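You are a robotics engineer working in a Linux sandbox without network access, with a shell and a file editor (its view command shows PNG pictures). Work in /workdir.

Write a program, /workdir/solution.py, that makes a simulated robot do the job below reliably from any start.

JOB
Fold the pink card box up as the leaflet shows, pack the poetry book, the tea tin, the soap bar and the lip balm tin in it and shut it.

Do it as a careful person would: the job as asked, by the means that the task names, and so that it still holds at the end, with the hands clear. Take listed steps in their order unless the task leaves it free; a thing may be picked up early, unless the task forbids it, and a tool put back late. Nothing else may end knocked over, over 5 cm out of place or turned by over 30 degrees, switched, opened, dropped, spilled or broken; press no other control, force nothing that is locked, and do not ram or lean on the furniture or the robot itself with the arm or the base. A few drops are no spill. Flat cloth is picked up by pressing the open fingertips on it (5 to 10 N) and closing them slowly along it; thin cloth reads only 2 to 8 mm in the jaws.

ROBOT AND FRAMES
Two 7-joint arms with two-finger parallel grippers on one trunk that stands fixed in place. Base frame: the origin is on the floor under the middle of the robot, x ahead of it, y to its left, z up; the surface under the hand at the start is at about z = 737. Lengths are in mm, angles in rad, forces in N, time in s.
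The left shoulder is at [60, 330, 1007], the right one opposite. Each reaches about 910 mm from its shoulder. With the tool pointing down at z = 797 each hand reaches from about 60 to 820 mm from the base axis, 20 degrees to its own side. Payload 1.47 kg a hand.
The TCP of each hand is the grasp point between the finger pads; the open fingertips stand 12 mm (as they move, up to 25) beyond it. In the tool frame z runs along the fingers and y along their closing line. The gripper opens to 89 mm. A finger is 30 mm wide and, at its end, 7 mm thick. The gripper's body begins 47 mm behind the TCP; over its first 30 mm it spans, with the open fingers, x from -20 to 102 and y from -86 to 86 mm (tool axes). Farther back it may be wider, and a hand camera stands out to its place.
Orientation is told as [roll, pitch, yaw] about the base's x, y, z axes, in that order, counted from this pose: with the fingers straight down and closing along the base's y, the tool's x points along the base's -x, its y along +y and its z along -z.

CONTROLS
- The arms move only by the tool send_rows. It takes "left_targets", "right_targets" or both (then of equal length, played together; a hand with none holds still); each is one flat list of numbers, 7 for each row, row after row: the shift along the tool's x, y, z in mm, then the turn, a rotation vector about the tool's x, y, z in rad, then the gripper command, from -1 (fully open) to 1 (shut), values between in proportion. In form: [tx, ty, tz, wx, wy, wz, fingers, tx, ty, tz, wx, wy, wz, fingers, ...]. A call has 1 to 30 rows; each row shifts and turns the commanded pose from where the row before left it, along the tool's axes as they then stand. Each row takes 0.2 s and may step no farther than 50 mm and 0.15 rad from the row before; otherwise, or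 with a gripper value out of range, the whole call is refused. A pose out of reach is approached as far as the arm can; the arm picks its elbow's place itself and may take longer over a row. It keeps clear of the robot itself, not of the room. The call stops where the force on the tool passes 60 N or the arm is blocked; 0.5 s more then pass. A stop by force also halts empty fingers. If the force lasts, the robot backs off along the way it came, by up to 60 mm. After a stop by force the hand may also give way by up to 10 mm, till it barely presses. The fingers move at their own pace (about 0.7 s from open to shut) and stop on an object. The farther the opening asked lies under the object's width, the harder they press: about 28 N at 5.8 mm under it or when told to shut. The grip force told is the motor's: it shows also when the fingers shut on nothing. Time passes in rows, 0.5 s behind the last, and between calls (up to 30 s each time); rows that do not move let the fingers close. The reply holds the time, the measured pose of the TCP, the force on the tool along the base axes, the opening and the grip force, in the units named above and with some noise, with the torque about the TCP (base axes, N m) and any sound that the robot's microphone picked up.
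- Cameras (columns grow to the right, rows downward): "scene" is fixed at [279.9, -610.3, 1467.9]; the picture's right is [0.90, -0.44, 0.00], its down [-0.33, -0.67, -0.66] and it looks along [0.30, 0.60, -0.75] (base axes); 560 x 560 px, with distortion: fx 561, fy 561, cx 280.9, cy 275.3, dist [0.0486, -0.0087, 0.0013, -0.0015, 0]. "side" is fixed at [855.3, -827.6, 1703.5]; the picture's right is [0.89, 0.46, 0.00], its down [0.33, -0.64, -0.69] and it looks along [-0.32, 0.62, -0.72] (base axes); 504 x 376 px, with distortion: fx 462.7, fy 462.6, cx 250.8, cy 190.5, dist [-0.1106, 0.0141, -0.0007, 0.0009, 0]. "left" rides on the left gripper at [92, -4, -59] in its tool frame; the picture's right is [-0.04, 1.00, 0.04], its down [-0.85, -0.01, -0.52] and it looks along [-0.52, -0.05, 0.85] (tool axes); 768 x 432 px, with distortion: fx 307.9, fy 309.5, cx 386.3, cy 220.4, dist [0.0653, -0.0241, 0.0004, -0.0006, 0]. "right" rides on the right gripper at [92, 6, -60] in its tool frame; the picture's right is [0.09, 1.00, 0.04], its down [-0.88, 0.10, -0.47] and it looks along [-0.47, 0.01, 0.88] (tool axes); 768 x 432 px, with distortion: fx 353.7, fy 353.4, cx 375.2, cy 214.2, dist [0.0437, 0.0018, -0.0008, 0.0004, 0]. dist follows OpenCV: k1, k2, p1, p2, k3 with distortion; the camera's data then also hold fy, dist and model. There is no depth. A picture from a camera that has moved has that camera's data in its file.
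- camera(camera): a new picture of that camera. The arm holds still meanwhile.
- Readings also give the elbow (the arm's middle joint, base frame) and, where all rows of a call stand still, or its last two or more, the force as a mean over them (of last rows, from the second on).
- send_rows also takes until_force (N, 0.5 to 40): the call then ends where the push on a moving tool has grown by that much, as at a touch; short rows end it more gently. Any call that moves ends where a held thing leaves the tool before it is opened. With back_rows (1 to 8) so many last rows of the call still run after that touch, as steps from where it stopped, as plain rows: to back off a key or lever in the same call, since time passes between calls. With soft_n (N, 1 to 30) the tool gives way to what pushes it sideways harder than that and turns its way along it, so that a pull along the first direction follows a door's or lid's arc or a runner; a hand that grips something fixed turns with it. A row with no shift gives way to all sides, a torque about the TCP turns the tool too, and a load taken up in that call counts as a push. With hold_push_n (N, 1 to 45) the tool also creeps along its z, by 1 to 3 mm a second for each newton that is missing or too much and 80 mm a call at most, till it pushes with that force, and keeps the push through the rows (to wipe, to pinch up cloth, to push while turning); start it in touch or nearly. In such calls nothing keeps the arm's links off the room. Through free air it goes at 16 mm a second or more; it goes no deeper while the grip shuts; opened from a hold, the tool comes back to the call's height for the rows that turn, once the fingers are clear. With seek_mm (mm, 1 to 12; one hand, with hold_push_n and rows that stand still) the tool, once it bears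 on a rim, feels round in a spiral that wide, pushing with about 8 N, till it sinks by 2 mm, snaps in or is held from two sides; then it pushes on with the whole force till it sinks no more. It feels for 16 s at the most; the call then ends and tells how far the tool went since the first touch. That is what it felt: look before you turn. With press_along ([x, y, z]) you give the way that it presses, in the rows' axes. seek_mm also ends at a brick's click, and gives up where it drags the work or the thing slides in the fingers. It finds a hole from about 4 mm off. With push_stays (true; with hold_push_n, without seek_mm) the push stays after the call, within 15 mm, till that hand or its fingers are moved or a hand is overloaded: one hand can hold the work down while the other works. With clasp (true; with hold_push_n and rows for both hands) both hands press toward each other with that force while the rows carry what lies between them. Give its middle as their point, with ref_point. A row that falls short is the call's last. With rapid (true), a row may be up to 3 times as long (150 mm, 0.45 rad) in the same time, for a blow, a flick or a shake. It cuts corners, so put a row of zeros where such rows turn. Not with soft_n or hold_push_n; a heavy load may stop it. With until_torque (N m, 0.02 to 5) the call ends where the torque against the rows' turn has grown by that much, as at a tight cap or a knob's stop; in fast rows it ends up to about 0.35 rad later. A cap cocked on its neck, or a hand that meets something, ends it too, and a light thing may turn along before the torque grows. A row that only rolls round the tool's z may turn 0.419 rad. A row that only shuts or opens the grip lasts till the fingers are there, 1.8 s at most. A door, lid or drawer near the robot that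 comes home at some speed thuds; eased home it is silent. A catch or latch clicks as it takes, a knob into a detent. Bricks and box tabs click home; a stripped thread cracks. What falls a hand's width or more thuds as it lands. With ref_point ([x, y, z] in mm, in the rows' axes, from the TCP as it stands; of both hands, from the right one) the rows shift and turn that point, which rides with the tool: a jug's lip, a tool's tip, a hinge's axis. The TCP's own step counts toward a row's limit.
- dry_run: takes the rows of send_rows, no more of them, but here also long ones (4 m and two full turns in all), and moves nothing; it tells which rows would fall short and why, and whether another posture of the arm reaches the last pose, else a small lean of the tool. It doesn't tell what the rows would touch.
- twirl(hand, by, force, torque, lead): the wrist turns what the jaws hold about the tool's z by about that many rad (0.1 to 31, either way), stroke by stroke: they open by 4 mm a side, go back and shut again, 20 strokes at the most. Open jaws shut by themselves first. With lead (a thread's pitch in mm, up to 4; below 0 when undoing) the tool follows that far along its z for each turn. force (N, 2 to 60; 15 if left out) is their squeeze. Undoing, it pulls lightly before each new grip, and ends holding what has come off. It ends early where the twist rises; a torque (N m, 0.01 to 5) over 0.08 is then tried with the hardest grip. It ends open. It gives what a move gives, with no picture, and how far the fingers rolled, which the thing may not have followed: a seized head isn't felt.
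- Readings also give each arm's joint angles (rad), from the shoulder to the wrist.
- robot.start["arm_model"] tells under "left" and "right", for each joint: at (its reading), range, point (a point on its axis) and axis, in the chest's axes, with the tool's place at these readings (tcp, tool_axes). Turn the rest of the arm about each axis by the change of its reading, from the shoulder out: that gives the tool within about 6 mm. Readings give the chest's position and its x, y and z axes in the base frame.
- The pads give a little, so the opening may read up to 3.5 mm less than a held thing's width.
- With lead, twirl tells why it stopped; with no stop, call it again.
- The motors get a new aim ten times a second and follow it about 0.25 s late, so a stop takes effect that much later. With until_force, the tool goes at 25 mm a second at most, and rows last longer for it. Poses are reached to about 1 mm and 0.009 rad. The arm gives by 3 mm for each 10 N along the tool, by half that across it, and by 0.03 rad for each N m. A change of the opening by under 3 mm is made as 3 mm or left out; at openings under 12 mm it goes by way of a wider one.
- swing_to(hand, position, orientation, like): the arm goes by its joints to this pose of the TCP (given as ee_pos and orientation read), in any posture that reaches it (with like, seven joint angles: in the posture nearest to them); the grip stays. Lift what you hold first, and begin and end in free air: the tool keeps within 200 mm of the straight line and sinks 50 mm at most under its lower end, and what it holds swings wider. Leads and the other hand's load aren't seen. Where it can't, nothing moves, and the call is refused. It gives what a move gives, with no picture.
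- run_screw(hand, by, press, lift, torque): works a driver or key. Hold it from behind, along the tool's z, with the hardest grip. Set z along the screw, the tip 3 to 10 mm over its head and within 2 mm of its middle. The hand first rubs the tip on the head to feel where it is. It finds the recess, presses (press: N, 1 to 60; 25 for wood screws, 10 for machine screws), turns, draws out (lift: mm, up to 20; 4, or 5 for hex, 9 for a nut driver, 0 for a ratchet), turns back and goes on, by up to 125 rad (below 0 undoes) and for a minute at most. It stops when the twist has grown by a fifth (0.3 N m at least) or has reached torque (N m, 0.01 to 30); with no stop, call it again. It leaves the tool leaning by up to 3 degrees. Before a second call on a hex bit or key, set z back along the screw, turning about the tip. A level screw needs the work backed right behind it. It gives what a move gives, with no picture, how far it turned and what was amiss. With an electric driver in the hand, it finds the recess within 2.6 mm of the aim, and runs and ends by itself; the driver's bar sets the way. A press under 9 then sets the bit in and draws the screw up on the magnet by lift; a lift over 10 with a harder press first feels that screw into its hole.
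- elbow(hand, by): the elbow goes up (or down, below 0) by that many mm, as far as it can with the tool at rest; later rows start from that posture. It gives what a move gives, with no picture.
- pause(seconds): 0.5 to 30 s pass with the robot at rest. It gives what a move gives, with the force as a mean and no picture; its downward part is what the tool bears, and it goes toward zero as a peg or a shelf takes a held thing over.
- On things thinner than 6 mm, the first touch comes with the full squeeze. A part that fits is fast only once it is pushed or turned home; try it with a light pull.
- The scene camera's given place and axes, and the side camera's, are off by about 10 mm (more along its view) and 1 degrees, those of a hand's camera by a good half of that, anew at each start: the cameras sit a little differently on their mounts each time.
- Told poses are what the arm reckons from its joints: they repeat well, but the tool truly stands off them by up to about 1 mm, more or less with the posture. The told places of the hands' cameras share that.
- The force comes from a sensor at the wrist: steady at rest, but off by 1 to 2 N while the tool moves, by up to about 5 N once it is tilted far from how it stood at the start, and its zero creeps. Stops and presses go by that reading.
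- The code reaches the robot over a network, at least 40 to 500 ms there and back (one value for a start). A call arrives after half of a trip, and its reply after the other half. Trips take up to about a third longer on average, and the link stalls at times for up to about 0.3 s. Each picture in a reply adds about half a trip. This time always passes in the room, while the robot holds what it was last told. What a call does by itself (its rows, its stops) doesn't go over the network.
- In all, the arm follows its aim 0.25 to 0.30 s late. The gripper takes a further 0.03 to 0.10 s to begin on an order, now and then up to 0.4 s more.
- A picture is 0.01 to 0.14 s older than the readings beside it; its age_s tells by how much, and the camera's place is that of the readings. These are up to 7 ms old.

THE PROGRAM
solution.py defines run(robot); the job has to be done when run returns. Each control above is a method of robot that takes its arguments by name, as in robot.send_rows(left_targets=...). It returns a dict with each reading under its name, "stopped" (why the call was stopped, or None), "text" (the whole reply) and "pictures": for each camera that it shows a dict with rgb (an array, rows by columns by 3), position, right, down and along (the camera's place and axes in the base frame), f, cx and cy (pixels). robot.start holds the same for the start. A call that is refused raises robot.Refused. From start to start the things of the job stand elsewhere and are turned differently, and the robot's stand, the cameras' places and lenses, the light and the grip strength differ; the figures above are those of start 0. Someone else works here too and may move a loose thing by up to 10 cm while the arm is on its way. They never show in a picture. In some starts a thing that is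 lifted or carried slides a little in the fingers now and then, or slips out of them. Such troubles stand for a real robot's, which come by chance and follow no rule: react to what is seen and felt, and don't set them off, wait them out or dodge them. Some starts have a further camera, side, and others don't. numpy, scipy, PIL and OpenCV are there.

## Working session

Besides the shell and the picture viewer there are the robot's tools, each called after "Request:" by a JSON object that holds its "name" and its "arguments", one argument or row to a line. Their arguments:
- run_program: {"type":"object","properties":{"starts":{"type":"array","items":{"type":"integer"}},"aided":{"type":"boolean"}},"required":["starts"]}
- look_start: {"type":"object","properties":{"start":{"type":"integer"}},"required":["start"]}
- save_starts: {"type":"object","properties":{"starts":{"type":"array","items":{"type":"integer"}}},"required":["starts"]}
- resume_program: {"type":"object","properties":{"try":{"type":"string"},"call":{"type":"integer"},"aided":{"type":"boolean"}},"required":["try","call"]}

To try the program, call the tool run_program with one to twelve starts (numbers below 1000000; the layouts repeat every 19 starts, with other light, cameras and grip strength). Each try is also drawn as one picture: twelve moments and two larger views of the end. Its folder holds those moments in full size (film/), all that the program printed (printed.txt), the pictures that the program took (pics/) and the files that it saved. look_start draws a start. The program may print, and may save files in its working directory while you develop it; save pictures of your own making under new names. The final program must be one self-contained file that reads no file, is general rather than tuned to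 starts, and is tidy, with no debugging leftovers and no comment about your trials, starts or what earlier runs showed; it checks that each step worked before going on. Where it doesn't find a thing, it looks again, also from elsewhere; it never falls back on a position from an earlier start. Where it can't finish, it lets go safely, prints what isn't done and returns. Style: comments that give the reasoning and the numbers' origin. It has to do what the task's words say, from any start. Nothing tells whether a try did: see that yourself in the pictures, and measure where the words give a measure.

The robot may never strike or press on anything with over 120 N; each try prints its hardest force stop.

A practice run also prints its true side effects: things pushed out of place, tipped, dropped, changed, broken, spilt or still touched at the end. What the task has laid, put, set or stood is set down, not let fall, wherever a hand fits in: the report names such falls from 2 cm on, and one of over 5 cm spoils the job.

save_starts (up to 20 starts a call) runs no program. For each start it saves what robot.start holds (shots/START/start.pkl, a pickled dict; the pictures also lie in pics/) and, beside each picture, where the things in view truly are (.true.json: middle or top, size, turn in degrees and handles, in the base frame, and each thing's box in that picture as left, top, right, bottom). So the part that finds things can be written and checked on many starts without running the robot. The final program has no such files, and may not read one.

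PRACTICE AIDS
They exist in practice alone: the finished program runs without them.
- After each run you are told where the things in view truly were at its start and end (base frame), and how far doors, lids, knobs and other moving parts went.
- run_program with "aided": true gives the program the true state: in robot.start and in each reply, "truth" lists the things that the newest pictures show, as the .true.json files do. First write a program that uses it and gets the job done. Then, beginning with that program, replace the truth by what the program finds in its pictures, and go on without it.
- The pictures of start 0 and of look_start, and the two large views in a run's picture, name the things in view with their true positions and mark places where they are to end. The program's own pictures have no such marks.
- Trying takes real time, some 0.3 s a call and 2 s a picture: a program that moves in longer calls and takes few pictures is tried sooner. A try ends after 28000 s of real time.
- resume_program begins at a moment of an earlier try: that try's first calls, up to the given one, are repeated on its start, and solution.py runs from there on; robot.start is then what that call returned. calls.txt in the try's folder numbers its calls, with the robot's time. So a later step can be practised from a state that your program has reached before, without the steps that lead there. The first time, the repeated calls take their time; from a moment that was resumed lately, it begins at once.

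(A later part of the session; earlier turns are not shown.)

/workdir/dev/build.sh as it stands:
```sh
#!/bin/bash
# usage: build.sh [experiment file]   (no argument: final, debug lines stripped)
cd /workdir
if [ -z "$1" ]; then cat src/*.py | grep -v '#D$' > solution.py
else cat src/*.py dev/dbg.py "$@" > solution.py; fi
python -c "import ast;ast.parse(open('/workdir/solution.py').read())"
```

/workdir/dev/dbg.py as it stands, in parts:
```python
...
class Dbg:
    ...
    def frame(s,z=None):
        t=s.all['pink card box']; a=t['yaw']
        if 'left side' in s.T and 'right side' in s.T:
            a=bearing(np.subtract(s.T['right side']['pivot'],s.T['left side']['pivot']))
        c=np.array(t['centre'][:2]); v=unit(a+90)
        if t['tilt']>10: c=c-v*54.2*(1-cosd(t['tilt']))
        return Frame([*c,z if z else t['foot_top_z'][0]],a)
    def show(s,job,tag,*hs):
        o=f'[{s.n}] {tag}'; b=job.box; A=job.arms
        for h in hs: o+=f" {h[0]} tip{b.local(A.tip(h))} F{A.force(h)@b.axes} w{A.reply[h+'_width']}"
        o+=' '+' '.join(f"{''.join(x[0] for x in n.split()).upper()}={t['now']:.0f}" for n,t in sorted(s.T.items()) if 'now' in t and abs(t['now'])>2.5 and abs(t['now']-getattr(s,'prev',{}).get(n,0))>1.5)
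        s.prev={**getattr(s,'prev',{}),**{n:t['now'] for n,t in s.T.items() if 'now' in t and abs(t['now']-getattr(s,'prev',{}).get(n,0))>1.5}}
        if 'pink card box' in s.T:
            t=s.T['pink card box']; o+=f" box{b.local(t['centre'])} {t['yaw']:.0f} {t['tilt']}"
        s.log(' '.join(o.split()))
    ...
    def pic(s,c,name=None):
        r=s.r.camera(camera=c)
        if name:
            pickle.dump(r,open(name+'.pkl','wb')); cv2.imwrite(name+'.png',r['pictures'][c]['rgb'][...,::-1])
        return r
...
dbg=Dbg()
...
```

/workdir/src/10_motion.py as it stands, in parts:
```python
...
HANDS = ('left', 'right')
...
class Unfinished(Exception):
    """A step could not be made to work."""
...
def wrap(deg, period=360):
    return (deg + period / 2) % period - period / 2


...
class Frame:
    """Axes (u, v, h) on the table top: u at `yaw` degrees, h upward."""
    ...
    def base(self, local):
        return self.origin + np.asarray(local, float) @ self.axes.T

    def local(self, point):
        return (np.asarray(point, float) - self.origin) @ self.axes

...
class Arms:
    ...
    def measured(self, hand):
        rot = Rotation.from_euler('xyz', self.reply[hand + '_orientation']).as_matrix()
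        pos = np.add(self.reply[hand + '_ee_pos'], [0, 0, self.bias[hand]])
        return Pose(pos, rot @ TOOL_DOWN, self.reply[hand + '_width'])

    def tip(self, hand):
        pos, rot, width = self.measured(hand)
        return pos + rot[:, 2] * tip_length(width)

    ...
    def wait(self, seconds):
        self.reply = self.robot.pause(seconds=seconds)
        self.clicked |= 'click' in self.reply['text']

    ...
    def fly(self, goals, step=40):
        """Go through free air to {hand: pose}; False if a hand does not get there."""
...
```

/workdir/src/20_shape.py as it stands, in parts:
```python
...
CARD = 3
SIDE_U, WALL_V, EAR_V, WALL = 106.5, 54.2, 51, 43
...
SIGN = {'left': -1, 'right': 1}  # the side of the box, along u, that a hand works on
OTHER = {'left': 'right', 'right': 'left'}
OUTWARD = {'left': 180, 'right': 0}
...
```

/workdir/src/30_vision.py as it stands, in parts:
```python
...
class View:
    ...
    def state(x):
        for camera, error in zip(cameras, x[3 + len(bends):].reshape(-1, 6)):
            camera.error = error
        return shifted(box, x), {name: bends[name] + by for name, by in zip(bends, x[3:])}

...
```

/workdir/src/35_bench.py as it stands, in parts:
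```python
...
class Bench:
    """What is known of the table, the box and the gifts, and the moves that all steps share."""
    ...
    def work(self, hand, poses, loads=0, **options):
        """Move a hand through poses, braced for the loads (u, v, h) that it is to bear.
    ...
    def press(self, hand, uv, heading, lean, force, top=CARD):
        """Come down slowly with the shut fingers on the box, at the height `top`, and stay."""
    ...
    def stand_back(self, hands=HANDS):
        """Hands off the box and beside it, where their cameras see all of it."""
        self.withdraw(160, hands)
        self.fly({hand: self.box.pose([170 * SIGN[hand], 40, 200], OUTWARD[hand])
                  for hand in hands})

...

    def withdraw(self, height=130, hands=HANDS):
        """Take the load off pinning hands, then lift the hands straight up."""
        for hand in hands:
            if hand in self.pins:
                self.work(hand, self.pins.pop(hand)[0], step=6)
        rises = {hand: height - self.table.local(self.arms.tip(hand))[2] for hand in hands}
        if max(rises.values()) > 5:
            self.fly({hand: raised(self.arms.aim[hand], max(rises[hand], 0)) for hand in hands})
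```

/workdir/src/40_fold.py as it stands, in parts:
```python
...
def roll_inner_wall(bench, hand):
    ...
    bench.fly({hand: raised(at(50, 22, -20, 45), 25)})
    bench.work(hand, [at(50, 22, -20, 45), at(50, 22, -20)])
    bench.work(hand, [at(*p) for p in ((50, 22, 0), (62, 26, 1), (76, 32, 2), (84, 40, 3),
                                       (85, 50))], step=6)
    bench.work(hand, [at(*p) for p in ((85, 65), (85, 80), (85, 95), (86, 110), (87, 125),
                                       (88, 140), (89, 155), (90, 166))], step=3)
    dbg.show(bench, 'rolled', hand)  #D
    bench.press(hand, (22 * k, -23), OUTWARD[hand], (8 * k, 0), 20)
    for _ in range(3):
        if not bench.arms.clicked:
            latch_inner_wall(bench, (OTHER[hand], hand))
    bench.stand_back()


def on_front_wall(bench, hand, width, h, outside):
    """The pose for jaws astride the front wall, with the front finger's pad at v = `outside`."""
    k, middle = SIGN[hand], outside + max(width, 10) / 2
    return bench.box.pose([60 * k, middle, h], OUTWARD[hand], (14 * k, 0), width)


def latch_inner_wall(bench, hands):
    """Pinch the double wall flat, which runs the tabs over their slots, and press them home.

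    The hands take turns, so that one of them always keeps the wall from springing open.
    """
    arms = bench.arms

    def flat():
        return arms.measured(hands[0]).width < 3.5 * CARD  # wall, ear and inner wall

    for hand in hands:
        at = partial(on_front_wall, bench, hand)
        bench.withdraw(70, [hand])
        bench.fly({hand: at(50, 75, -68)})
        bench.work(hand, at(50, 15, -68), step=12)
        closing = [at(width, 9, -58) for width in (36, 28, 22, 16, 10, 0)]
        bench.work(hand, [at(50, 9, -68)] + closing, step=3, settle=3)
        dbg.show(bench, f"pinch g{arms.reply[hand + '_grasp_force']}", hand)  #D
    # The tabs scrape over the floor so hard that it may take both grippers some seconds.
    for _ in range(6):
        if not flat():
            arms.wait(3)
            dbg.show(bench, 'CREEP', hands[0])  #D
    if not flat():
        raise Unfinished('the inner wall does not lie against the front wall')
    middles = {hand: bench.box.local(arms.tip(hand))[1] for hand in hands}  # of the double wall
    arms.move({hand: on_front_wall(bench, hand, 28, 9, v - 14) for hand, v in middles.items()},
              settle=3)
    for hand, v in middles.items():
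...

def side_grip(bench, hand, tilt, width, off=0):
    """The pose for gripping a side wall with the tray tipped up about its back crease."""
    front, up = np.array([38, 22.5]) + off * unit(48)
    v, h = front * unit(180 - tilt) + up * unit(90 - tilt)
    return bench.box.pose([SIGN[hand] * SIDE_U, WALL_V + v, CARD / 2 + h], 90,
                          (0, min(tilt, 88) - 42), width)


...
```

Request:
{"name": "resume_program", "arguments": {
  "try": "068_start2016",
  "call": 182,
  "aided": true
}}

```text
start 2016: the program ran to its end; ended at 420 s after 3 calls; force stops 0; side effects: reader box front is still touched; reader box inner is still touched; picture: runs/070_start2016/film.png
truly, at the start (base frame, mm): pink card box middle [437.0, 129.0, 751.0], turned -78.0 degrees; poetry book middle [642.0, 313.0, 758.0], turned -55.0 degrees; pink card box inside top [439.0, 129.0, 753.0], turned -78.0 degrees; tea tin middle [487.0, 374.0, 759.0], turned -73.0 degrees; soap bar middle [357.0, -180.0, 759.0], turned -139.0 degrees; lip balm tin middle [524.0, -132.0, 758.0], turned -84.0 degrees; pink card box right front ear middle [387.0, -12.0, 751.0], turned to -0.0 degrees (shut 90.0, open 0.0); pink card box right side middle [464.0, 4.0, 751.0], turned to 0.0 degrees (shut 90.0, open 0.0); pink card box left front ear middle [335.0, 238.0, 751.0], turned to -0.0 degrees (shut 90.0, open 0.0); pink card box left side middle [411.0, 255.0, 751.0], turned to 0.0 degrees (shut 90.0, open 0.0); pink card box left back ear middle [484.0, 270.0, 751.0], turned to 0.0 degrees (shut 90.0, open 0.0); pink card box right back ear middle [537.0, 19.0, 751.0], turned to 0.0 degrees (shut 90.0, open 0.0); pink card box front wall middle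 [363.0, 113.0, 751.0], turned to -0.0 degrees (shut 90.0, open 0.0); pink card box wall top middle [339.0, 108.0, 751.0], turned to -0.0 degrees (shut 90.0, open 0.0); pink card box inner wall middle [315.0, 103.0, 751.0], turned to -0.0 degrees (shut 90.0, open 0.0); pink card box left lid wing middle [558.0, 275.0, 751.0], turned to 0.0 degrees (shut 90.0, open 0.0)
truly, at the end (base frame, mm): pink card box middle [406.0, 68.0, 754.0], turned -84.0 degrees; poetry book middle [642.0, 313.0, 758.0], turned -55.0 degrees; pink card box inside top [408.0, 68.0, 755.0], turned -84.0 degrees; tea tin middle [487.0, 374.0, 759.0], turned -73.0 degrees; soap bar middle [357.0, -180.0, 759.0], turned -139.0 degrees; lip balm tin middle [524.0, -132.0, 758.0], turned -84.0 degrees; pink card box left front ear middle [347.0, 143.0, 774.0], turned to 90.0 degrees (shut 90.0, open 0.0); pink card box right front ear middle [364.0, -17.0, 778.0], turned to 90.0 degrees (shut 90.0, open 0.0); pink card box left side middle [395.0, 175.0, 773.0], turned to 88.0 degrees (shut 90.0, open 0.0); pink card box inner wall middle [359.0, 64.0, 779.0], turned to 120.7 degrees (shut 90.0, open 0.0); pink card box front wall middle [353.0, 63.0, 775.0], turned to 90.6 degrees (shut 90.0, open 0.0); pink card box wall top middle [356.0, 64.0, 799.0], turned to 58.6 degrees (shut 90.0, open 0.0); pink card box right side middle [417.0, -38.0, 778.0], turned to 88.0 degrees (shut 90.0, open 0.0); pink card box left back ear middle [449.0, 156.0, 774.0], turned to 87.3 degrees (shut 90.0, open 0.0); pink card box right back ear middle [466.0, -9.0, 778.0], turned to 86.8 degrees (shut 90.0, open 0.0); pink card box back wall middle [482.0, 76.0, 754.0], turned to -0.0 degrees (shut 90.0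, open 0.0)
truly, parts that move: pink card box right front ear turns from 90 (shut) to 0 (open) degrees: -0 at the start, -0 to 90 on the way, 90 at the end; pink card box right side turns from 90 (shut) to 0 (open) degrees: 0 at the start, 0 to 88 on the way, 88 at the end; pink card box left front ear turns from 90 (shut) to 0 (open) degrees: -0 at the start, -0 to 90 on the way, 90 at the end; pink card box left side turns from 90 (shut) to 0 (open) degrees: 0 at the start, 0 to 88 on the way, 88 at the end; pink card box left back ear turns from 90 (shut) to 0 (open) degrees: 0 at the start, 0 to 87.5 on the way, 87.3 at the end; pink card box right back ear turns from 90 (shut) to 0 (open) degrees: 0 at the start, 0 to 87 on the way, 86.8 at the end; pink card box front wall turns from 90 (shut) to 0 (open) degrees: -0 at the start, -0 to 90.7 on the way, 90.6 at the end; pink card box wall top turns from 90 (shut) to 0 (open) degrees: -0 at the start, -0 to 59.6 on the way, 58.6 at the end
['time: 419.3', "right joints allow a turn about the tool's z of: [1.047, -5.934]"]
box [406.  68. 750.] -84.07541801801752 1
left tip [-60.5 -48.9   8.9] F [0.5 0.  0.4] w 28.1 g 0.1 z [ 14.   -0.1 -55.6] j [0.05, -0.04, 0.56, 2.75, 0.69, 0.33, 1.65] [90.9, 301.1, 1302.0]
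right tip [ 62.2 -50.5  34. ] F [0.5 0.4 4.4] w 9.2 g 27.8 z [-14.1  -0.9 -55.5] j [0.43, 0.14, 0.34, 2.45, 0.38, 0.45, 1.9] [134.0, -277.0, 1290.0]
BW=-0 FW=91 IW=121 LBE=87 LFE=90 LS=88 RBE=87 RFE=90 RS=88 WT=59
```

Request:
{"name": "resume_program", "arguments": {
  "try": "068_start2016",
  "call": 179,
  "aided": true
}}

```text
start 2016: the program ran to its end; ended at 415 s after 3 calls; force stops 0; side effects: reader box is still touched; reader box front is still touched; reader box inner is still touched; picture: runs/071_start2016/film.png
truly, at the start (base frame, mm): pink card box middle [437.0, 129.0, 751.0], turned -78.0 degrees; poetry book middle [642.0, 313.0, 758.0], turned -55.0 degrees; pink card box inside top [439.0, 129.0, 753.0], turned -78.0 degrees; tea tin middle [487.0, 374.0, 759.0], turned -73.0 degrees; soap bar middle [357.0, -180.0, 759.0], turned -139.0 degrees; lip balm tin middle [524.0, -132.0, 758.0], turned -84.0 degrees; pink card box right front ear middle [387.0, -12.0, 751.0], turned to -0.0 degrees (shut 90.0, open 0.0); pink card box right side middle [464.0, 4.0, 751.0], turned to 0.0 degrees (shut 90.0, open 0.0); pink card box left front ear middle [335.0, 238.0, 751.0], turned to -0.0 degrees (shut 90.0, open 0.0); pink card box left side middle [411.0, 255.0, 751.0], turned to 0.0 degrees (shut 90.0, open 0.0); pink card box left back ear middle [484.0, 270.0, 751.0], turned to 0.0 degrees (shut 90.0, open 0.0); pink card box right back ear middle [537.0, 19.0, 751.0], turned to 0.0 degrees (shut 90.0, open 0.0); pink card box front wall middle [363.0, 113.0, 751.0], turned to -0.0 degrees (shut 90.0, open 0.0); pink card box wall top middle [339.0, 108.0, 751.0], turned to -0.0 degrees (shut 90.0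, open 0.0); pink card box inner wall middle [315.0, 103.0, 751.0], turned to -0.0 degrees (shut 90.0, open 0.0); pink card box left lid wing middle [558.0, 275.0, 751.0], turned to 0.0 degrees (shut 90.0, open 0.0)
truly, at the end (base frame, mm): pink card box middle [401.0, 65.0, 771.0], turned -84.0 degrees; poetry book middle [642.0, 313.0, 758.0], turned -55.0 degrees; pink card box inside top [402.0, 65.0, 772.0], turned -84.0 degrees; tea tin middle [487.0, 374.0, 759.0], turned -73.0 degrees; soap bar middle [357.0, -180.0, 759.0], turned -139.0 degrees; lip balm tin middle [524.0, -132.0, 758.0], turned -84.0 degrees; pink card box left front ear middle [341.0, 142.0, 778.0], turned to 89.4 degrees (shut 90.0, open 0.0); pink card box right front ear middle [358.0, -15.0, 808.0], turned to 89.4 degrees (shut 90.0, open 0.0); pink card box left side middle [389.0, 173.0, 772.0], turned to 87.8 degrees (shut 90.0, open 0.0); pink card box right side middle [412.0, -36.0, 812.0], turned to 87.8 degrees (shut 90.0, open 0.0); pink card box inner wall middle [360.0, 66.0, 800.0], turned to 108.9 degrees (shut 90.0, open 0.0); pink card box front wall middle [346.0, 63.0, 792.0], turned to 88.4 degrees (shut 90.0, open 0.0); pink card box wall top middle [347.0, 67.0, 816.0], turned to 42.4 degrees (shut 90.0, open 0.0); pink card box left back ear middle [443.0, 155.0, 778.0], turned to 87.3 degrees (shut 90.0, open 0.0); pink card box right back ear middle [461.0, -7.0, 808.0], turned to 86.8 degrees (shut 90.0, open 0.0); pink card box back wall middle [476.0, 73.0, 772.0], turned to 2.3 degrees (shut 90.0, open 0.0)
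truly, parts that move: pink card box right front ear turns from 90 (shut) to 0 (open) degrees: -0 at the start, -0 to 89.9 on the way, 89.4 at the end; pink card box right side turns from 90 (shut) to 0 (open) degrees: 0 at the start, 0 to 87.8 on the way, 87.8 at the end; pink card box left front ear turns from 90 (shut) to 0 (open) degrees: -0 at the start, -0 to 89.9 on the way, 89.4 at the end; pink card box left side turns from 90 (shut) to 0 (open) degrees: 0 at the start, 0 to 87.8 on the way, 87.8 at the end; pink card box left back ear turns from 90 (shut) to 0 (open) degrees: 0 at the start, 0 to 87.5 on the way, 87.3 at the end; pink card box right back ear turns from 90 (shut) to 0 (open) degrees: 0 at the start, 0 to 87 on the way, 86.8 at the end; pink card box front wall turns from 90 (shut) to 0 (open) degrees: -0 at the start, -0 to 90.6 on the way, 88.4 at the end; pink card box wall top turns from 90 (shut) to 0 (open) degrees: -0 at the start, -0 to 59.6 on the way, 42.4 at the end
['time: 413.7', "right joints allow a turn about the tool's z of: [1.047, -5.061]"]
box [400.   64.9 750. ] -83.69004349113213 11
left tip [-62.2 -41.4  11.7] F [ 1.2 -0.4  7.1] w 29.2 g 1.2 z [ 14.2   0.4 -55.5] j [0.05, -0.05, 0.56, 2.76, 0.7, 0.33, 1.64] [87.9, 301.1, 1302.0]
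right tip [ 56.7 -42.4  62.3] F [ 0.7 -1.4 -1.3] w 28.3 g 0.5 z [-13.6   0.1 -55.7] j [0.44, 0.06, 0.34, 2.44, 0.34, 0.52, 1.95] [115.0, -285.0, 1296.0]
BW=2 FW=88 IW=109 LBE=87 LFE=89 LS=88 RBE=87 RFE=89 RS=88 WT=42
```

Request:
{"name": "resume_program", "arguments": {
  "try": "068_start2016",
  "call": 185,
  "aided": true
}}

```text
start 2016: the program ran to its end; ended at 425 s after 3 calls; force stops 1, the hardest at 75 N; side effects: reader box front is still touched; reader box inner is still touched; reader box right side is still touched; reader box left side is still touched; picture: runs/072_start2016/film.png
truly, at the start (base frame, mm): pink card box middle [437.0, 129.0, 751.0], turned -78.0 degrees; poetry book middle [642.0, 313.0, 758.0], turned -55.0 degrees; pink card box inside top [439.0, 129.0, 753.0], turned -78.0 degrees; tea tin middle [487.0, 374.0, 759.0], turned -73.0 degrees; soap bar middle [357.0, -180.0, 759.0], turned -139.0 degrees; lip balm tin middle [524.0, -132.0, 758.0], turned -84.0 degrees; pink card box right front ear middle [387.0, -12.0, 751.0], turned to -0.0 degrees (shut 90.0, open 0.0); pink card box right side middle [464.0, 4.0, 751.0], turned to 0.0 degrees (shut 90.0, open 0.0); pink card box left front ear middle [335.0, 238.0, 751.0], turned to -0.0 degrees (shut 90.0, open 0.0); pink card box left side middle [411.0, 255.0, 751.0], turned to 0.0 degrees (shut 90.0, open 0.0); pink card box left back ear middle [484.0, 270.0, 751.0], turned to 0.0 degrees (shut 90.0, open 0.0); pink card box right back ear middle [537.0, 19.0, 751.0], turned to 0.0 degrees (shut 90.0, open 0.0); pink card box front wall middle [363.0, 113.0, 751.0], turned to -0.0 degrees (shut 90.0, open 0.0); pink card box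 wall top middle [339.0, 108.0, 751.0], turned to -0.0 degrees (shut 90.0, open 0.0); pink card box inner wall middle [315.0, 103.0, 751.0], turned to -0.0 degrees (shut 90.0, open 0.0); pink card box left lid wing middle [558.0, 275.0, 751.0], turned to 0.0 degrees (shut 90.0, open 0.0)
truly, at the end (base frame, mm): pink card box middle [464.0, 74.0, 913.0], turned -85.0 degrees; poetry book middle [642.0, 313.0, 758.0], turned -55.0 degrees; pink card box inside top [466.0, 74.0, 914.0], turned -85.0 degrees; tea tin middle [487.0, 374.0, 759.0], turned -73.0 degrees; soap bar middle [357.0, -180.0, 759.0], turned -139.0 degrees; lip balm tin middle [524.0, -132.0, 758.0], turned -84.0 degrees; pink card box right front ear middle [420.0, -9.0, 938.0], turned to 90.0 degrees (shut 90.0, open 0.0); pink card box left front ear middle [405.0, 150.0, 927.0], turned to 90.0 degrees (shut 90.0, open 0.0); pink card box right side middle [473.0, -31.0, 942.0], turned to 87.7 degrees (shut 90.0, open 0.0); pink card box left side middle [453.0, 182.0, 927.0], turned to 87.6 degrees (shut 90.0, open 0.0); pink card box wall top middle [411.0, 72.0, 955.0], turned to 58.2 degrees (shut 90.0, open 0.0); pink card box inner wall middle [415.0, 71.0, 936.0], turned to 120.8 degrees (shut 90.0, open 0.0); pink card box front wall middle [409.0, 70.0, 932.0], turned to 90.7 degrees (shut 90.0, open 0.0); pink card box right back ear middle [523.0, -2.0, 943.0], turned to 86.5 degrees (shut 90.0, open 0.0); pink card box left back ear middle [507.0, 163.0, 931.0], turned to 87.0 degrees (shut 90.0, open 0.0); pink card box back wall middle [539.0, 82.0, 915.0], turned to -1.1 degrees (shut 90.0, open 0.0)
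truly, parts that move: pink card box right front ear turns from 90 (shut) to 0 (open) degrees: -0 at the start, -0 to 90.1 on the way, 90 at the end; pink card box right side turns from 90 (shut) to 0 (open) degrees: 0 at the start, 0 to 88 on the way, 87.7 at the end; pink card box left front ear turns from 90 (shut) to 0 (open) degrees: -0 at the start, -0 to 90.1 on the way, 90 at the end; pink card box left side turns from 90 (shut) to 0 (open) degrees: 0 at the start, 0 to 88 on the way, 87.6 at the end; pink card box left back ear turns from 90 (shut) to 0 (open) degrees: 0 at the start, 0 to 87.3 on the way, 87 at the end; pink card box right back ear turns from 90 (shut) to 0 (open) degrees: 0 at the start, 0 to 86.8 on the way, 86.5 at the end; pink card box front wall turns from 90 (shut) to 0 (open) degrees: -0 at the start, -0 to 90.7 on the way, 90.7 at the end; pink card box wall top turns from 90 (shut) to 0 (open) degrees: -0 at the start, -0 to 59 on the way, 58.2 at the end
['time: 424.1', "left joints allow a turn about the tool's z of: [5.934, -1.92]", "right joints allow a turn about the tool's z of: [1.047, -5.061]", 'stops so far: 1, the hardest at 75 N', 'stopped in row 4 (left hand): the force on the tool passed its limit at 75 N (the readings are from after the stop); the commanded pose is now the measured one']
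box [464.  74. 901.] -84.61068824002659 5
left tip [-93.8 -52.5  40.2] F [ 0.8 -1.2  1.6] w 9.2 g 27.5 z [  9.3   0.6 -56.5] j [-0.1, -0.4, 0.43, 2.42, 0.36, 1.04, 1.78] [-8.1, 302.1, 1296.0]
right tip [ 86.6 -51.8  45.5] F [-1.2  0.5 -1.4] w 9.7 g 27.8 z [ -9.8   1.2 -56.4] j [0.36, -0.07, 0.29, 2.13, 0.19, 0.97, 2.0] [84.0, -305.0, 1303.0]
BW=-1 FW=91 IW=121 LBE=87 LFE=90 LS=88 RBE=86 RFE=90 RS=88 WT=58
```

```bash
cd /workdir && for d in runs/064_start*; do echo "$d"; awk '/roll the inner/{f=1} /fold the back wall/{f=0} f' $d/log.txt | grep -v elbow | cut -c1-170 | tail -n +3 | grep -v seen; done
```

```text
runs/064_start1067
[225] rolled r tip[ 21. -25.5 19.1] F[ 0.8 6.5 10.6] w0.0 FW=90 IW=56 LFE=90 LS=90 RFE=92 RS=91 WT=99 box[-0.8 0.3 -0.2] -92 0
[227] press r tip[ 22.6 -18.9 3.9] F[-2. 6.7 13.8] w0.0 IW=58 RFE=90 box[-0.8 0.3 -0.2] -92 0
  fly miss {'left': 1.7}
[234] pinch g22.4 l tip[-59.9 -53.7 9.3] F[ 0.5 -2.4 1. ] w9.2 IW=108 RS=89 WT=72 box[-0.8 -2.7 -0.2] -92 0
[239] pinch g28.3 r tip[ 59.8 -52.3 8.8] F[ 0.1 -1.5 0.3] w9.2 box[-0.8 -1.7 -0.2] -92 0
  [244] TEXT heard: click, click
[244] press l tip[-60.7 -49.7 48.2] F[ 2. 3.4 27.7] w0.0 IW=85 WT=94 box[-0.8 -2.7 -0.2] -92 0
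  fly miss {'left': 1.8}
runs/064_start1087
[175] rolled l tip[-21.4 -25.6 17.9] F[1.1 6.9 8.5] w0.0 FW=91 IW=56 LFE=92 LS=91 RFE=92 RS=91 WT=99 box[1.8 0.1 1.6] -89 0
[177] press l tip[-23.3 -19.9 4.6] F[ 1.1 4.1 15.8] w0.0 IW=58 LFE=90 RFE=90 box[1.8 0.1 1.6] -89 0
[182] pinch g25.4 r tip[ 59.9 -53.7 8.8] F[ 1.1 -3.4 2.6] w9.2 IW=108 WT=72 box[ 1.7 -2.9 1.6] -89 0
[187] pinch g27.7 l tip[-60.9 -53.3 8.6] F[ 0.4 -0.5 -0.1] w9.2 box[ 0.8 -1.9 1.6] -89 0
  [192] TEXT heard: click, click
[192] press r tip[ 60.1 -50.1 47.2] F[-2.7 2.4 25.7] w0.0 IW=83 WT=96 box[ 1.7 -2.9 4.6] -89 3
  [196] TEXT left hand out of reach, approached as far as the arm can: row 1
  fly miss {'left': 1.6}
runs/064_start1088
[159] rolled l tip[-20.1 -25.5 18. ] F[0.1 6.2 9. ] w0.0 FW=90 IW=56 LFE=91 LS=91 RFE=91 RS=91 WT=99 box[-1.1 -0.5 1.2] -84 0
[161] press l tip[-21.1 -19.4 4.8] F[ 2.2 5.2 14.9] w0.0 IW=57 LFE=90 RFE=90 box[-1.1 -0.5 1.2] -84 0
[166] pinch g18.6 r tip[ 58.5 -53.4 9.7] F[-2.4 0. 3.2] w13.2 IW=104 WT=70 box[-1.4 -3.5 1.2] -85 0
[171] pinch g27.7 l tip[-59.5 -53.2 8.9] F[-0.9 -0.6 5.9] w9.2 IW=108 WT=73 box[-0.3 -2.6 1.2] -84 0
  [176] TEXT heard: click, click
[176] press r tip[ 59.7 -51.4 48.4] F[-3.2 3.6 26.1] w0.0 IW=87 WT=92 box[-0.4 -3.6 1.2] -84 0
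runs/064_start1090
[239] press r tip[ 20.6 -17.9 4.7] F[-1.3 5. 18.6] w0.0 IW=58 box[0.5 1. 1.9] -95 0
[244] pinch g20.5 l tip[-59.1 -49.5 10.2] F[ 1.7 3.8 -0.5] w17.6 FW=89 IW=90 WT=78 box[ 0.7 -2. 1.9] -94 0
[249] pinch g26.8 r tip[ 59.1 -52.4 8.1] F[ 1.5 -1.4 2.3] w9.2 IW=107 WT=73 box[ 0.7 -2. 1.9] -94 0
  [254] TEXT heard: click, click
[254] press l tip[-59.8 -48.8 48.3] F[ 3.4 3.1 27. ] w0.0 IW=84 WT=95 box[ 0.7 -2. 1.9] -94 0
  fly miss {'right': 1.6}
runs/064_start1092
[161] press l tip[-22.6 -18.5 4.6] F[ 2. 2.6 14.6] w0.0 IW=56 LFE=90 RFE=90 box[-0.7 -0.1 1.7] -89 0
[166] pinch g25.0 r tip[ 58.9 -52.2 8.3] F[-0.4 3. 0.4] w15.7 FW=89 IW=98 WT=73 box[-0.7 -3.1 1.7] -90 0
[171] pinch g25.5 l tip[-60.2 -52.6 9.2] F[ 1. -3.7 -0.3] w9.1 IW=109 box[-0.7 -2.1 2.7] -89 0
  [176] TEXT heard: click, click
[176] press r tip[ 59.7 -50.9 48.8] F[-2.4 2.6 29.1] w0.0 IW=90 WT=89 box[ 0.3 -1.1 1.7] -90 0
  fly miss {'left': 1.6, 'right': 1.7}
runs/064_start1093
[196] rolled r tip[ 20.9 -24.9 17.9] F[-1.3 7.2 6.5] w0.0 FW=91 IW=55 LFE=92 LS=92 RFE=92 RS=92 WT=99 box[1.3 0.2 2. ] -90 0
[198] press r tip[ 22.5 -18.1 4.6] F[-1.3 4.2 15.6] w0.0 LFE=91 RFE=91 box[1.3 0.2 2. ] -90 0
[203] pinch g20.3 l tip[-58.2 -54.1 8.3] F[ 2.4 -0.4 -0.1] w9.2 IW=108 WT=72 box[ 0.3 -2.8 2. ] -89 0
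[208] pinch g22.9 r tip[ 60.8 -52.6 9.1] F[ 0.5 -0.2 -0.3] w9.2 box[ 0.3 -1.8 2. ] -89 0
  [213] TEXT heard: click, click
[213] press l tip[-58.7 -50.5 48.1] F[ 3. 2.5 30.2] w0.0 IW=84 WT=95 box[ 0.3 -1.8 2. ] -89 0
  [217] TEXT right hand out of reach, approached as far as the arm can: row 1
  fly miss {'right': 1.9}
runs/064_start1094
[157] press l tip[-20.8 -19.8 4.5] F[ 0.5 3.6 15.7] w0.0 FW=88 LFE=90 RFE=90 box[-0.7 -3.2 1.7] -87 0
[162] pinch g21.3 r tip[ 60. -54.3 9.3] F[ 0.4 -0.6 0.3] w9.7 IW=108 WT=72 box[-0.8 -4.2 1.7] -87 0
  fly miss {'left': 1.6}
[169] pinch g28.0 l tip[-60.2 -53.2 8.8] F[-0.7 -0.8 0. ] w9.2 box[ 0.3 -2.2 1.7] -88 0
  [174] TEXT heard: click, click
[174] press r tip[ 60.3 -51.9 48. ] F[-2.2 3.1 26.6] w0.0 IW=85 WT=94 box[ 0.2 -4.2 1.7] -88 0
  [178] TEXT left hand out of reach, approached as far as the arm can: row 1
runs/064_start1098
[183] press l tip[-22.2 -19.9 4.7] F[ 0.8 3.3 18.2] w0.0 IW=57 LFE=90 RFE=90 box[-0.3 -1.6 1.6] -86 0
[188] pinch g16.7 r tip[ 59.9 -51.2 8.7] F[-0.1 1.8 1.5] w16.3 FW=89 IW=95 WT=75 box[-0.4 -2.6 1.6] -87 0
[193] pinch g28.0 l tip[-60.1 -53.2 8.5] F[-0.6 -1. 1.6] w9.2 IW=108 WT=73 box[ 0.6 -2.7 1.6] -87 0
  [198] TEXT heard: click, click
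[198] press r tip[ 60.5 -49.6 48.2] F[-0.8 0.6 30.8] w0.0 IW=84 WT=95 box[ 0.6 -2.7 1.6] -86 0
runs/064_start1099
[165] press r tip[ 22.1 -18.9 4.5] F[-1.9 5.5 15.4] w0.0 box[ 0.7 -1.1 1.4] -93 0
[170] pinch g22.8 l tip[-58.9 -54. 8.4] F[-0.9 -3.1 0.3] w9.1 IW=109 LFE=90 RFE=90 RS=90 WT=71 box[ 1.8 -3. 1.4] -93 0
[175] pinch g27.9 r tip[ 59.6 -52.7 8.2] F[ 0.3 -1.5 0.2] w9.1 box[ 1.7 -2. 1.4] -93 0
  [180] TEXT heard: click, click
[180] press l tip[-59.1 -49.6 48.4] F[ 2.6 1.5 29.7] w0.0 IW=84 WT=95 box[ 1.7 -2. 1.4] -93 0
runs/064_start1105
[215] press l tip[-21.8 -20.1 5.1] F[ 0.4 1.5 23.4] w0.0 box[ 0.6 -2.4 1.3] -75 0
[220] pinch g20.4 r tip[ 59.5 -53.2 7.9] F[-0.7 0.3 0. ] w9.2 IW=109 LFE=90 LS=89 RFE=90 RS=90 WT=71 box[ 0.6 -2.4 1.3] -75 0
  fly miss {'left': 1.5}
[227] pinch g28.1 l tip[-60. -52.9 9.3] F[ 0.7 -1.4 -0.1] w9.2 box[ 0.8 -1.4 2.3] -76 0
  [232] TEXT heard: click, click
[232] press r tip[ 59.6 -49.7 48. ] F[-2.7 1.2 29. ] w0.0 IW=86 WT=94 box[ 1.6 -2.7 1.3] -76 0
```

Request:
{"name": "resume_program", "arguments": {
  "try": "068_start2016",
  "call": 165,
  "aided": true
}}

```text
start 2016: the program ran to its end; ended at 386 s after 3 calls; force stops 0; side effects: reader box is still touched; reader box inner is still touched; picture: runs/073_start2016/film.png
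truly, at the start (base frame, mm): pink card box middle [437.0, 129.0, 751.0], turned -78.0 degrees; poetry book middle [642.0, 313.0, 758.0], turned -55.0 degrees; pink card box inside top [439.0, 129.0, 753.0], turned -78.0 degrees; tea tin middle [487.0, 374.0, 759.0], turned -73.0 degrees; soap bar middle [357.0, -180.0, 759.0], turned -139.0 degrees; lip balm tin middle [524.0, -132.0, 758.0], turned -84.0 degrees; pink card box right front ear middle [387.0, -12.0, 751.0], turned to -0.0 degrees (shut 90.0, open 0.0); pink card box right side middle [464.0, 4.0, 751.0], turned to 0.0 degrees (shut 90.0, open 0.0); pink card box left front ear middle [335.0, 238.0, 751.0], turned to -0.0 degrees (shut 90.0, open 0.0); pink card box left side middle [411.0, 255.0, 751.0], turned to 0.0 degrees (shut 90.0, open 0.0); pink card box left back ear middle [484.0, 270.0, 751.0], turned to 0.0 degrees (shut 90.0, open 0.0); pink card box right back ear middle [537.0, 19.0, 751.0], turned to 0.0 degrees (shut 90.0, open 0.0); pink card box front wall middle [363.0, 113.0, 751.0], turned to -0.0 degrees (shut 90.0, open 0.0); pink card box wall top middle [339.0, 108.0, 751.0], turned to -0.0 degrees (shut 90.0, open 0.0); pink card box inner wall middle [315.0, 103.0, 751.0], turned to -0.0 degrees (shut 90.0, open 0.0); pink card box left lid wing middle [558.0, 275.0, 751.0], turned to 0.0 degrees (shut 90.0, open 0.0)
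truly, at the end (base frame, mm): pink card box middle [411.0, 69.0, 751.0], turned -84.0 degrees; poetry book middle [642.0, 313.0, 758.0], turned -55.0 degrees; pink card box inside top [412.0, 70.0, 753.0], turned -84.0 degrees; tea tin middle [487.0, 374.0, 759.0], turned -73.0 degrees; soap bar middle [357.0, -180.0, 759.0], turned -139.0 degrees; lip balm tin middle [524.0, -132.0, 758.0], turned -84.0 degrees; pink card box inner wall middle [369.0, 65.0, 778.0], turned to 98.7 degrees (shut 90.0, open 0.0); pink card box wall top middle [359.0, 63.0, 796.0], turned to 60.5 degrees (shut 90.0, open 0.0); pink card box front wall middle [356.0, 63.0, 773.0], turned to 88.4 degrees (shut 90.0, open 0.0); pink card box right back ear middle [472.0, -8.0, 774.0], turned to 87.0 degrees (shut 90.0, open 0.0); pink card box right side middle [423.0, -38.0, 773.0], turned to 86.5 degrees (shut 90.0, open 0.0); pink card box left front ear middle [351.0, 144.0, 774.0], turned to 89.4 degrees (shut 90.0, open 0.0); pink card box right front ear middle [369.0, -17.0, 774.0], turned to 89.4 degrees (shut 90.0, open 0.0); pink card box back wall middle [486.0, 78.0, 751.0], turned to 0.0 degrees (shut 90.0, open 0.0); pink card box left side middle [398.0, 176.0, 773.0], turned to 86.5 degrees (shut 90.0, open 0.0); pink card box left back ear middle [453.0, 158.0, 774.0], turned to 87.5 degrees (shut 90.0, open 0.0)
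truly, parts that move: pink card box right front ear turns from 90 (shut) to 0 (open) degrees: -0 at the start, -48.4 to 153.1 on the way, 89.4 at the end; pink card box right side turns from 90 (shut) to 0 (open) degrees: 0 at the start, 0 to 151.6 on the way, 86.5 at the end; pink card box left front ear turns from 90 (shut) to 0 (open) degrees: -0 at the start, -48.6 to 152.9 on the way, 89.4 at the end; pink card box left side turns from 90 (shut) to 0 (open) degrees: 0 at the start, 0 to 151.6 on the way, 86.5 at the end; pink card box left back ear turns from 90 (shut) to 0 (open) degrees: 0 at the start, -48.5 to 153.6 on the way, 87.5 at the end; pink card box right back ear turns from 90 (shut) to 0 (open) degrees: 0 at the start, -48.4 to 152.1 on the way, 87 at the end; pink card box front wall turns from 90 (shut) to 0 (open) degrees: -0 at the start, -0 to 90.6 on the way, 88.4 at the end; pink card box wall top turns from 90 (shut) to 0 (open) degrees: -0 at the start, -0.1 to 60.5 on the way, 60.5 at the end
['time: 385.0', "left joints allow a turn about the tool's z of: [6.109, -0.698]", "right joints allow a turn about the tool's z of: [2.967, -4.189]"]
box [411.  69. 750.] -83.80816571515795 0
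left tip [-20.3 -25.5  20.1] F [ 0.5  6.3 11.4] w 0.0 g 22.2 z [  0.7  -3.  -57.2] j [0.09, 0.15, 0.52, 2.45, -0.05, 0.6, 2.35] [144.9, 296.1, 1290.0]
right tip [41.5 11.1  6.1] F [-0.9 -0.9 25.8] w 0.0 g 21.9 z [-17.2 -14.3 -52.8] j [0.21, 0.53, 0.45, 2.0, 0.26, 0.75, 0.29] [240.0, -269.0, 1236.0]
BW=0 FW=88 IW=98 LBE=88 LFE=89 LS=86 RBE=87 RFE=89 RS=86 WT=60
```

```bash
cd /workdir
for d in runs/06[0-4]_start* runs/05[7-9]_start*; do [ -f $d/log.txt ] && grep -H -E "rolled|step4" $d/log.txt | cut -c6-190 | sed 's#/log.txt##; s/box\[.*//'; done | tail -50
```

```text
063_start1085:[24] rolled l tip[-20.2 -24.7 18.3] F[ 0.4 7.1 10.1] w0.0 FW=90 IW=56 LFE=91 LS=91 RFE=92 RS=91 WT=99 
064_start1067:[215] step4 r tip[ 18.4 -18.3 77.8] F[ 1.6 -1.7 2.1] w31.9 FW=82 IW=10 RS=84 WT=39 
064_start1067:[225] rolled r tip[ 21. -25.5 19.1] F[ 0.8 6.5 10.6] w0.0 FW=90 IW=56 LFE=90 LS=90 RFE=92 RS=91 WT=99 
064_start1087:[166] step4 l tip[-17.9 -19.3 78.1] F[ 1. -1.4 1.2] w31.9 FW=86 IW=9 RFE=89 WT=33 
064_start1087:[175] rolled l tip[-21.4 -25.6 17.9] F[1.1 6.9 8.5] w0.0 FW=91 IW=56 LFE=92 LS=91 RFE=92 RS=91 WT=99 
064_start1088:[150] step4 l tip[-18.1 -18.6 77.6] F[-0.3 -1. 1.8] w32.0 FW=88 IW=9 WT=31 
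064_start1088:[159] rolled l tip[-20.1 -25.5 18. ] F[0.1 6.2 9. ] w0.0 FW=90 IW=56 LFE=91 LS=91 RFE=91 RS=91 WT=99 
064_start1090:[230] step4 r tip[ 17.1 -18.3 78.3] F[-0.8 -1.5 1.2] w32.0 FW=88 IW=8 RFE=89 RS=85 WT=32 
064_start1090:[237] rolled r tip[ 18.9 -24. 18.2] F[0.2 6.9 9.8] w0.0 FW=90 IW=56 LFE=91 LS=91 RFE=91 RS=91 WT=99 
064_start1092:[152] step4 l tip[-18.3 -19.3 79.7] F[-0.1 -1.4 1. ] w32.0 FW=86 IW=6 LFE=89 LS=85 RFE=89 WT=34 
064_start1092:[159] rolled l tip[-21.3 -24.2 19.8] F[-0.7 5.1 9.2] w0.0 FW=91 IW=51 LFE=92 LS=91 RFE=92 RS=91 WT=99 
064_start1093:[187] step4 r tip[ 18.4 -18.8 80.4] F[ 2.2 -1.2 2.3] w31.8 FW=83 IW=8 LFE=89 RFE=89 WT=37 
064_start1093:[196] rolled r tip[ 20.9 -24.9 17.9] F[-1.3 7.2 6.5] w0.0 FW=91 IW=55 LFE=92 LS=92 RFE=92 RS=92 WT=99 
064_start1094:[148] step4 l tip[-17.2 -18.4 79.1] F[-0.7 -1.2 2.3] w31.7 FW=83 IW=8 LS=84 WT=36 
064_start1094:[155] rolled l tip[-19.6 -27. 17.1] F[-0.1 5. 7.8] w0.0 FW=91 IW=54 LFE=92 LS=91 RFE=92 RS=91 WT=99 
064_start1098:[172] step4 l tip[-17.2 -20. 80.2] F[ 0.1 -0.9 2.4] w32.0 FW=82 IW=8 LS=85 WT=38 
064_start1098:[181] rolled l tip[-20.9 -26.5 18. ] F[-0.2 6.7 9.5] w0.0 FW=90 IW=56 LFE=92 LS=91 RFE=92 RS=91 WT=99 
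064_start1099:[154] step4 r tip[ 18.2 -18.6 79.3] F[-0.7 -1.5 2.3] w31.8 FW=82 IW=7 WT=38 
064_start1099:[163] rolled r tip[ 20.8 -26.4 17.7] F[0.2 5.4 8.5] w0.0 FW=91 IW=54 LFE=92 LS=92 RFE=92 RS=92 WT=99 
064_start1105:[204] step4 l tip[-17.7 -19.2 79.6] F[ 0.7 -0.9 2.3] w32.0 FW=83 IW=7 RFE=88 WT=38 
064_start1105:[213] rolled l tip[-19.8 -26.7 17.6] F[0.2 6.4 9.5] w0.0 FW=91 IW=55 LFE=92 LS=92 RFE=92 RS=92 WT=99 
057_start1064:[139] step4 r tip[ 17.1 -19.1 79.3] F[ 1.3 -0.9 2.8] w32.5 FW=80 IW=12 RS=86 WT=39 
057_start1064:[147] rolled r tip[ 19.9 -25.3 17.6] F[-1. 7.2 8.4] w0.0 FW=90 IW=56 LFE=92 LS=91 RFE=92 RS=91 WT=99 
057_start1071:[201] step4 r tip[ 19.5 -19.1 78.7] F[ 1.1 -2.1 3. ] w32.1 FW=83 IW=10 
057_start1071:[210] rolled r tip[ 19.9 -25.8 18.8] F[ 0.9 6.6 10.9] w0.0 FW=91 IW=55 LFE=92 LS=91 RFE=92 RS=91 WT=99 
057_start1072:[183] step4 l tip[-18.5 -18.8 78. ] F[-1.7 -1.5 3.2] w31.9 FW=77 IW=9 WT=49 
057_start1072:[190] rolled l tip[-20.5 -25.1 17.3] F[0.2 5.7 8.6] w0.0 FW=90 IW=56 LFE=90 LS=90 RFE=91 RS=91 WT=98 
057_start1076:[235] step4 l tip[-17. -17.8 79. ] F[-0.3 -1.3 3.3] w31.5 FW=88 IW=10 LFE=89 RFE=89 WT=28 
057_start1076:[243] rolled l tip[-19.9 -26.5 18.5] F[0.5 4. 9.2] w0.0 FW=91 IW=47 LFE=93 LS=92 RFE=93 RS=92 WT=99 
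057_start1077:[154] step4 l tip[-18.2 -18. 78.4] F[ 2.2 -1.5 1.6] w32.4 FW=86 IW=7 RFE=89 WT=35 
057_start1077:[161] rolled l tip[-21.4 -27. 16. ] F[-0.5 4.2 6.2] w0.0 FW=88 IW=71 LS=89 RS=89 WT=88 
057_start1078:[144] step4 l tip[-18.2 -17.4 78.4] F[-1.6 -1. 3.2] w31.9 FW=81 IW=11 LS=85 WT=40 
057_start1078:[153] rolled l tip[-20.8 -24.9 17.6] F[-0.7 6.2 8.7] w0.0 FW=91 IW=56 LFE=92 LS=91 RFE=92 RS=91 WT=99 
057_start1081:[149] step4 l tip[-18.5 -18.3 79.6] F[-0.9 -1.8 2.8] w31.9 FW=83 IW=10 
057_start1081:[156] rolled l tip[-21. -25.2 17.5] F[0.3 5.7 8.3] w0.0 FW=91 IW=55 LFE=92 LS=91 RFE=92 RS=91 WT=99 
059_start1084:[229] step4 r tip[ 17.4 -19.1 79.5] F[ 1.5 -1.5 3.1] w31.8 FW=82 IW=11 
059_start1084:[237] rolled r tip[ 19.7 -26.6 17.9] F[0. 5.1 8.2] w0.0 FW=91 IW=54 LFE=93 LS=92 RFE=93 RS=92 WT=99 
059_start1085:[271] step4 l tip[-16.7 -16.8 79.4] F[-0.1 -1.1 3.3] w32.4 FW=84 IW=13 
059_start1085:[280] rolled l tip[-19.9 -24.1 18.4] F[-0.6 7.5 10.8] w0.0 FW=90 IW=56 LFE=91 LS=91 RFE=91 RS=91 WT=99 
059_start1089:[234] step4 l tip[-17.9 -18.7 80.7] F[-0. -1.6 2.1] w32.4 FW=85 IW=8 RFE=89 WT=33 
059_start1089:[243] rolled l tip[-20.1 -25.8 17.7] F[0.9 5.5 7.7] w0.0 FW=90 IW=56 LFE=92 LS=91 RFE=92 RS=91 WT=99 
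059_start1091:[250] step4 l tip[-18.3 -19.7 78.2] F[-0.6 -1.1 2.2] w32.5 FW=78 IW=9 WT=46 
059_start1091:[258] rolled l tip[-20.4 -25. 18.3] F[ 0.8 7. 10.5] w0.0 FW=90 IW=56 LFE=92 LS=91 RFE=91 RS=91 WT=99 
059_start1095:[206] step4 l tip[-17.5 -18.8 78.4] F[-1.7 -0.9 3.1] w32.3 FW=78 IW=10 WT=43 
059_start1095:[214] rolled l tip[-20.3 -26.1 17.2] F[0.4 6.3 9.2] w0.0 FW=91 IW=55 LFE=92 LS=92 RFE=92 RS=92 WT=99 
059_start1097:[174] step4 l tip[-18.6 -18.2 78.7] F[-1. -1.1 3.5] w31.9 FW=84 IW=11 
059_start1097:[181] rolled l tip[-21.3 -26.2 17.4] F[0.3 5.5 8.5] w0.0 FW=90 IW=57 LFE=92 LS=90 RFE=92 RS=90 WT=98 
059_start1101:[225] step4 l tip[-18.4 -19.2 77.2] F[0.2 0.1 0.4] w31.9 WT=5 
059_start1101:[240] step4 l tip[-18.4 -19.6 78.3] F[-0.7 -3.2 1.2] w32.7 FW=91 IW=6 LFE=90 RFE=90 WT=15 
059_start1101:[256] rolled l tip[-19.7 -25.8 19.3] F[1.4 6.6 9.1] w0.0 FW=91 IW=54 LFE=92 LS=91 RFE=92 RS=91 WT=99 
```

```bash
cd /workdir && cp -r src dev/src_068 && cat dev/ed.py && python - <<'EOF'
exec(open('/workdir/dev/ed.py').read())
s=open(F).read()
a=s.index("    for _ in range(3):\n        if not bench.arms.clicked:")
b=s.index("def side_grip(")
s=s[:a]+'''    for _ in range(3):
        if not bench.arms.clicked:
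            flatten_front_wall(bench, (OTHER[hand], hand))
            latch_tabs(bench, OTHER[hand])
    bench.stand_back()


def on_front_wall(bench, hand, width, h, outside):
    """The pose for jaws astride the front wall, with the front finger's pad at v = `outside`."""
    k, middle = SIGN[hand], outside + max(width, 10) / 2
    return bench.box.pose([60 * k, middle, h], OUTWARD[hand], (14 * k, 0), width)


def flatten_front_wall(bench, hands):
    """Pinch the double wall flat, which runs the tabs over their slots.

    The hands take turns, so that one of them always keeps the wall from springing open.
    """
    arms = bench.arms

    def flat():
        return arms.measured(hands[0]).width < 3.5 * CARD  # wall, ear and inner wall

    for hand in hands:
        at = partial(on_front_wall, bench, hand)
        bench.withdraw(70, [hand])
        bench.fly({hand: at(50, 75, -68)})
        bench.work(hand, at(50, 15, -68), step=12)
        closing = [at(width, 9, -58) for width in (36, 28, 22, 16, 10, 0)]
        bench.work(hand, [at(50, 9, -68)] + closing, step=3, settle=3)
        dbg.show(bench, f"pinch g{arms.reply[hand + '_grasp_force']}", hand)  #D
    # The tabs scrape over the floor so hard that it may take both grippers some seconds.
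    for _ in range(6):
        if not flat():
            arms.wait(3)
            dbg.show(bench, 'CREEP', hands[0])  #D
    if not flat():
        raise Unfinished('the inner wall does not lie against the front wall')


def latch_tabs(bench, presser):
    """One hand leaves its pinch and presses on the wall's top till the tabs click home."""
    arms, k, pincher = bench.arms, SIGN[presser], OTHER[presser]
    middles = {hand: bench.box.local(arms.tip(hand))[1] for hand in HANDS}  # of the double wall

    def jaws(hand, width, h):
        pose = on_front_wall(bench, hand, width, h, middles[hand] - max(width, 10) / 2)
        bench.work(hand, pose, step=14, settle=3)
        dbg.show(bench, f'jaws {width}', *HANDS)  #D

    for width, h in (28, 9), (28, 62), (0, 62):
        jaws(presser, width, h)
    bench.press(presser, (60 * k, middles[presser] + 3), OUTWARD[presser], (14 * k, 0), 32,
                WALL + CARD)
    # The other pinch holds the inner wall up by friction, so the tabs drop as it is eased.
    # If they have not, the next pinch scrapes them into their slots.
    for width in 3 * (14, 0):
        if not arms.clicked:
            jaws(pincher, width, 9)
    for h in 9, 62:
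        jaws(pincher, 28, h)


'''+s[b:]
open(F,'w').write(s)
s=open(R).read()
s=s.replace('''    arms = bench.arms
    for hand in HANDS:
        width = arms.measured(hand).width
        if hand not in bench.pins and width > arms.aim[hand].width + 1:
''','''    arms = bench.arms
    bench.unpin()
    for hand in HANDS:
        width = arms.measured(hand).width
        if width > arms.aim[hand].width + 1:
''')
open(R,'w').write(s)
s=open(B).read()
s=s.replace('''    def withdraw(self, height=130, hands=HANDS):
        """Take the load off pinning hands, then lift the hands straight up."""
        for hand in hands:
            if hand in self.pins:
                self.work(hand, self.pins.pop(hand)[0], step=6)
''','''    def unpin(self, hands=HANDS):
        for hand in hands:
            if hand in self.pins:
                self.work(hand, self.pins.pop(hand)[0], step=6)

    def withdraw(self, height=130, hands=HANDS):
        """Take the load off pinning hands, then lift the hands straight up."""
        self.unpin(hands)
''')
open(B,'w').write(s)
EOF
cat > dev/latch177.py <<'EOF'
def run(robot):
    r = dbg.wrap(robot); b = Bench(r)
    for c in ('left','scene'): dbg.pic(c)
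    t = dbg.frame(); b.box = Frame(t.base([0, 1.7, -.4]), t.yaw); b.table = Frame([0,0,b.box.origin[2]],0)
    for h in HANDS: b.arms.aim[h] = b.arms.aim[h]._replace(width=0)
    try:
        latch_tabs(b, 'right'); b.stand_back()
    except Unfinished as e: print('Not done', e)
    b.arms.wait(3); dbg.pic('left'); dbg.state()
EOF
dev/build.sh dev/latch177.py; diff -r src dev/src_068 | head -5
```

```text
def sub(f,a,b,n=1):
    s=open(f).read(); assert s.count(a)>=1,(f,a); assert n!=1 or s.count(a)==1,(f,a); open(f,'w').write(s.replace(a,b))
def between(f,a,b,new):
    s=open(f).read(); i=s.index(a); j=s.index(b,i) if b else len(s); open(f,'w').write(s[:i]+new+s[j:])
M,S,V,B,F,C,P,R=['src/'+n+'.py' for n in '10_motion 20_shape 30_vision 35_bench 40_fold 50_carry 60_place 70_run'.split()]
diff -r src/35_bench.py dev/src_068/35_bench.py
248c248,249
<     def unpin(self, hands=HANDS):
---
>     def withdraw(self, height=130, hands=HANDS):
```

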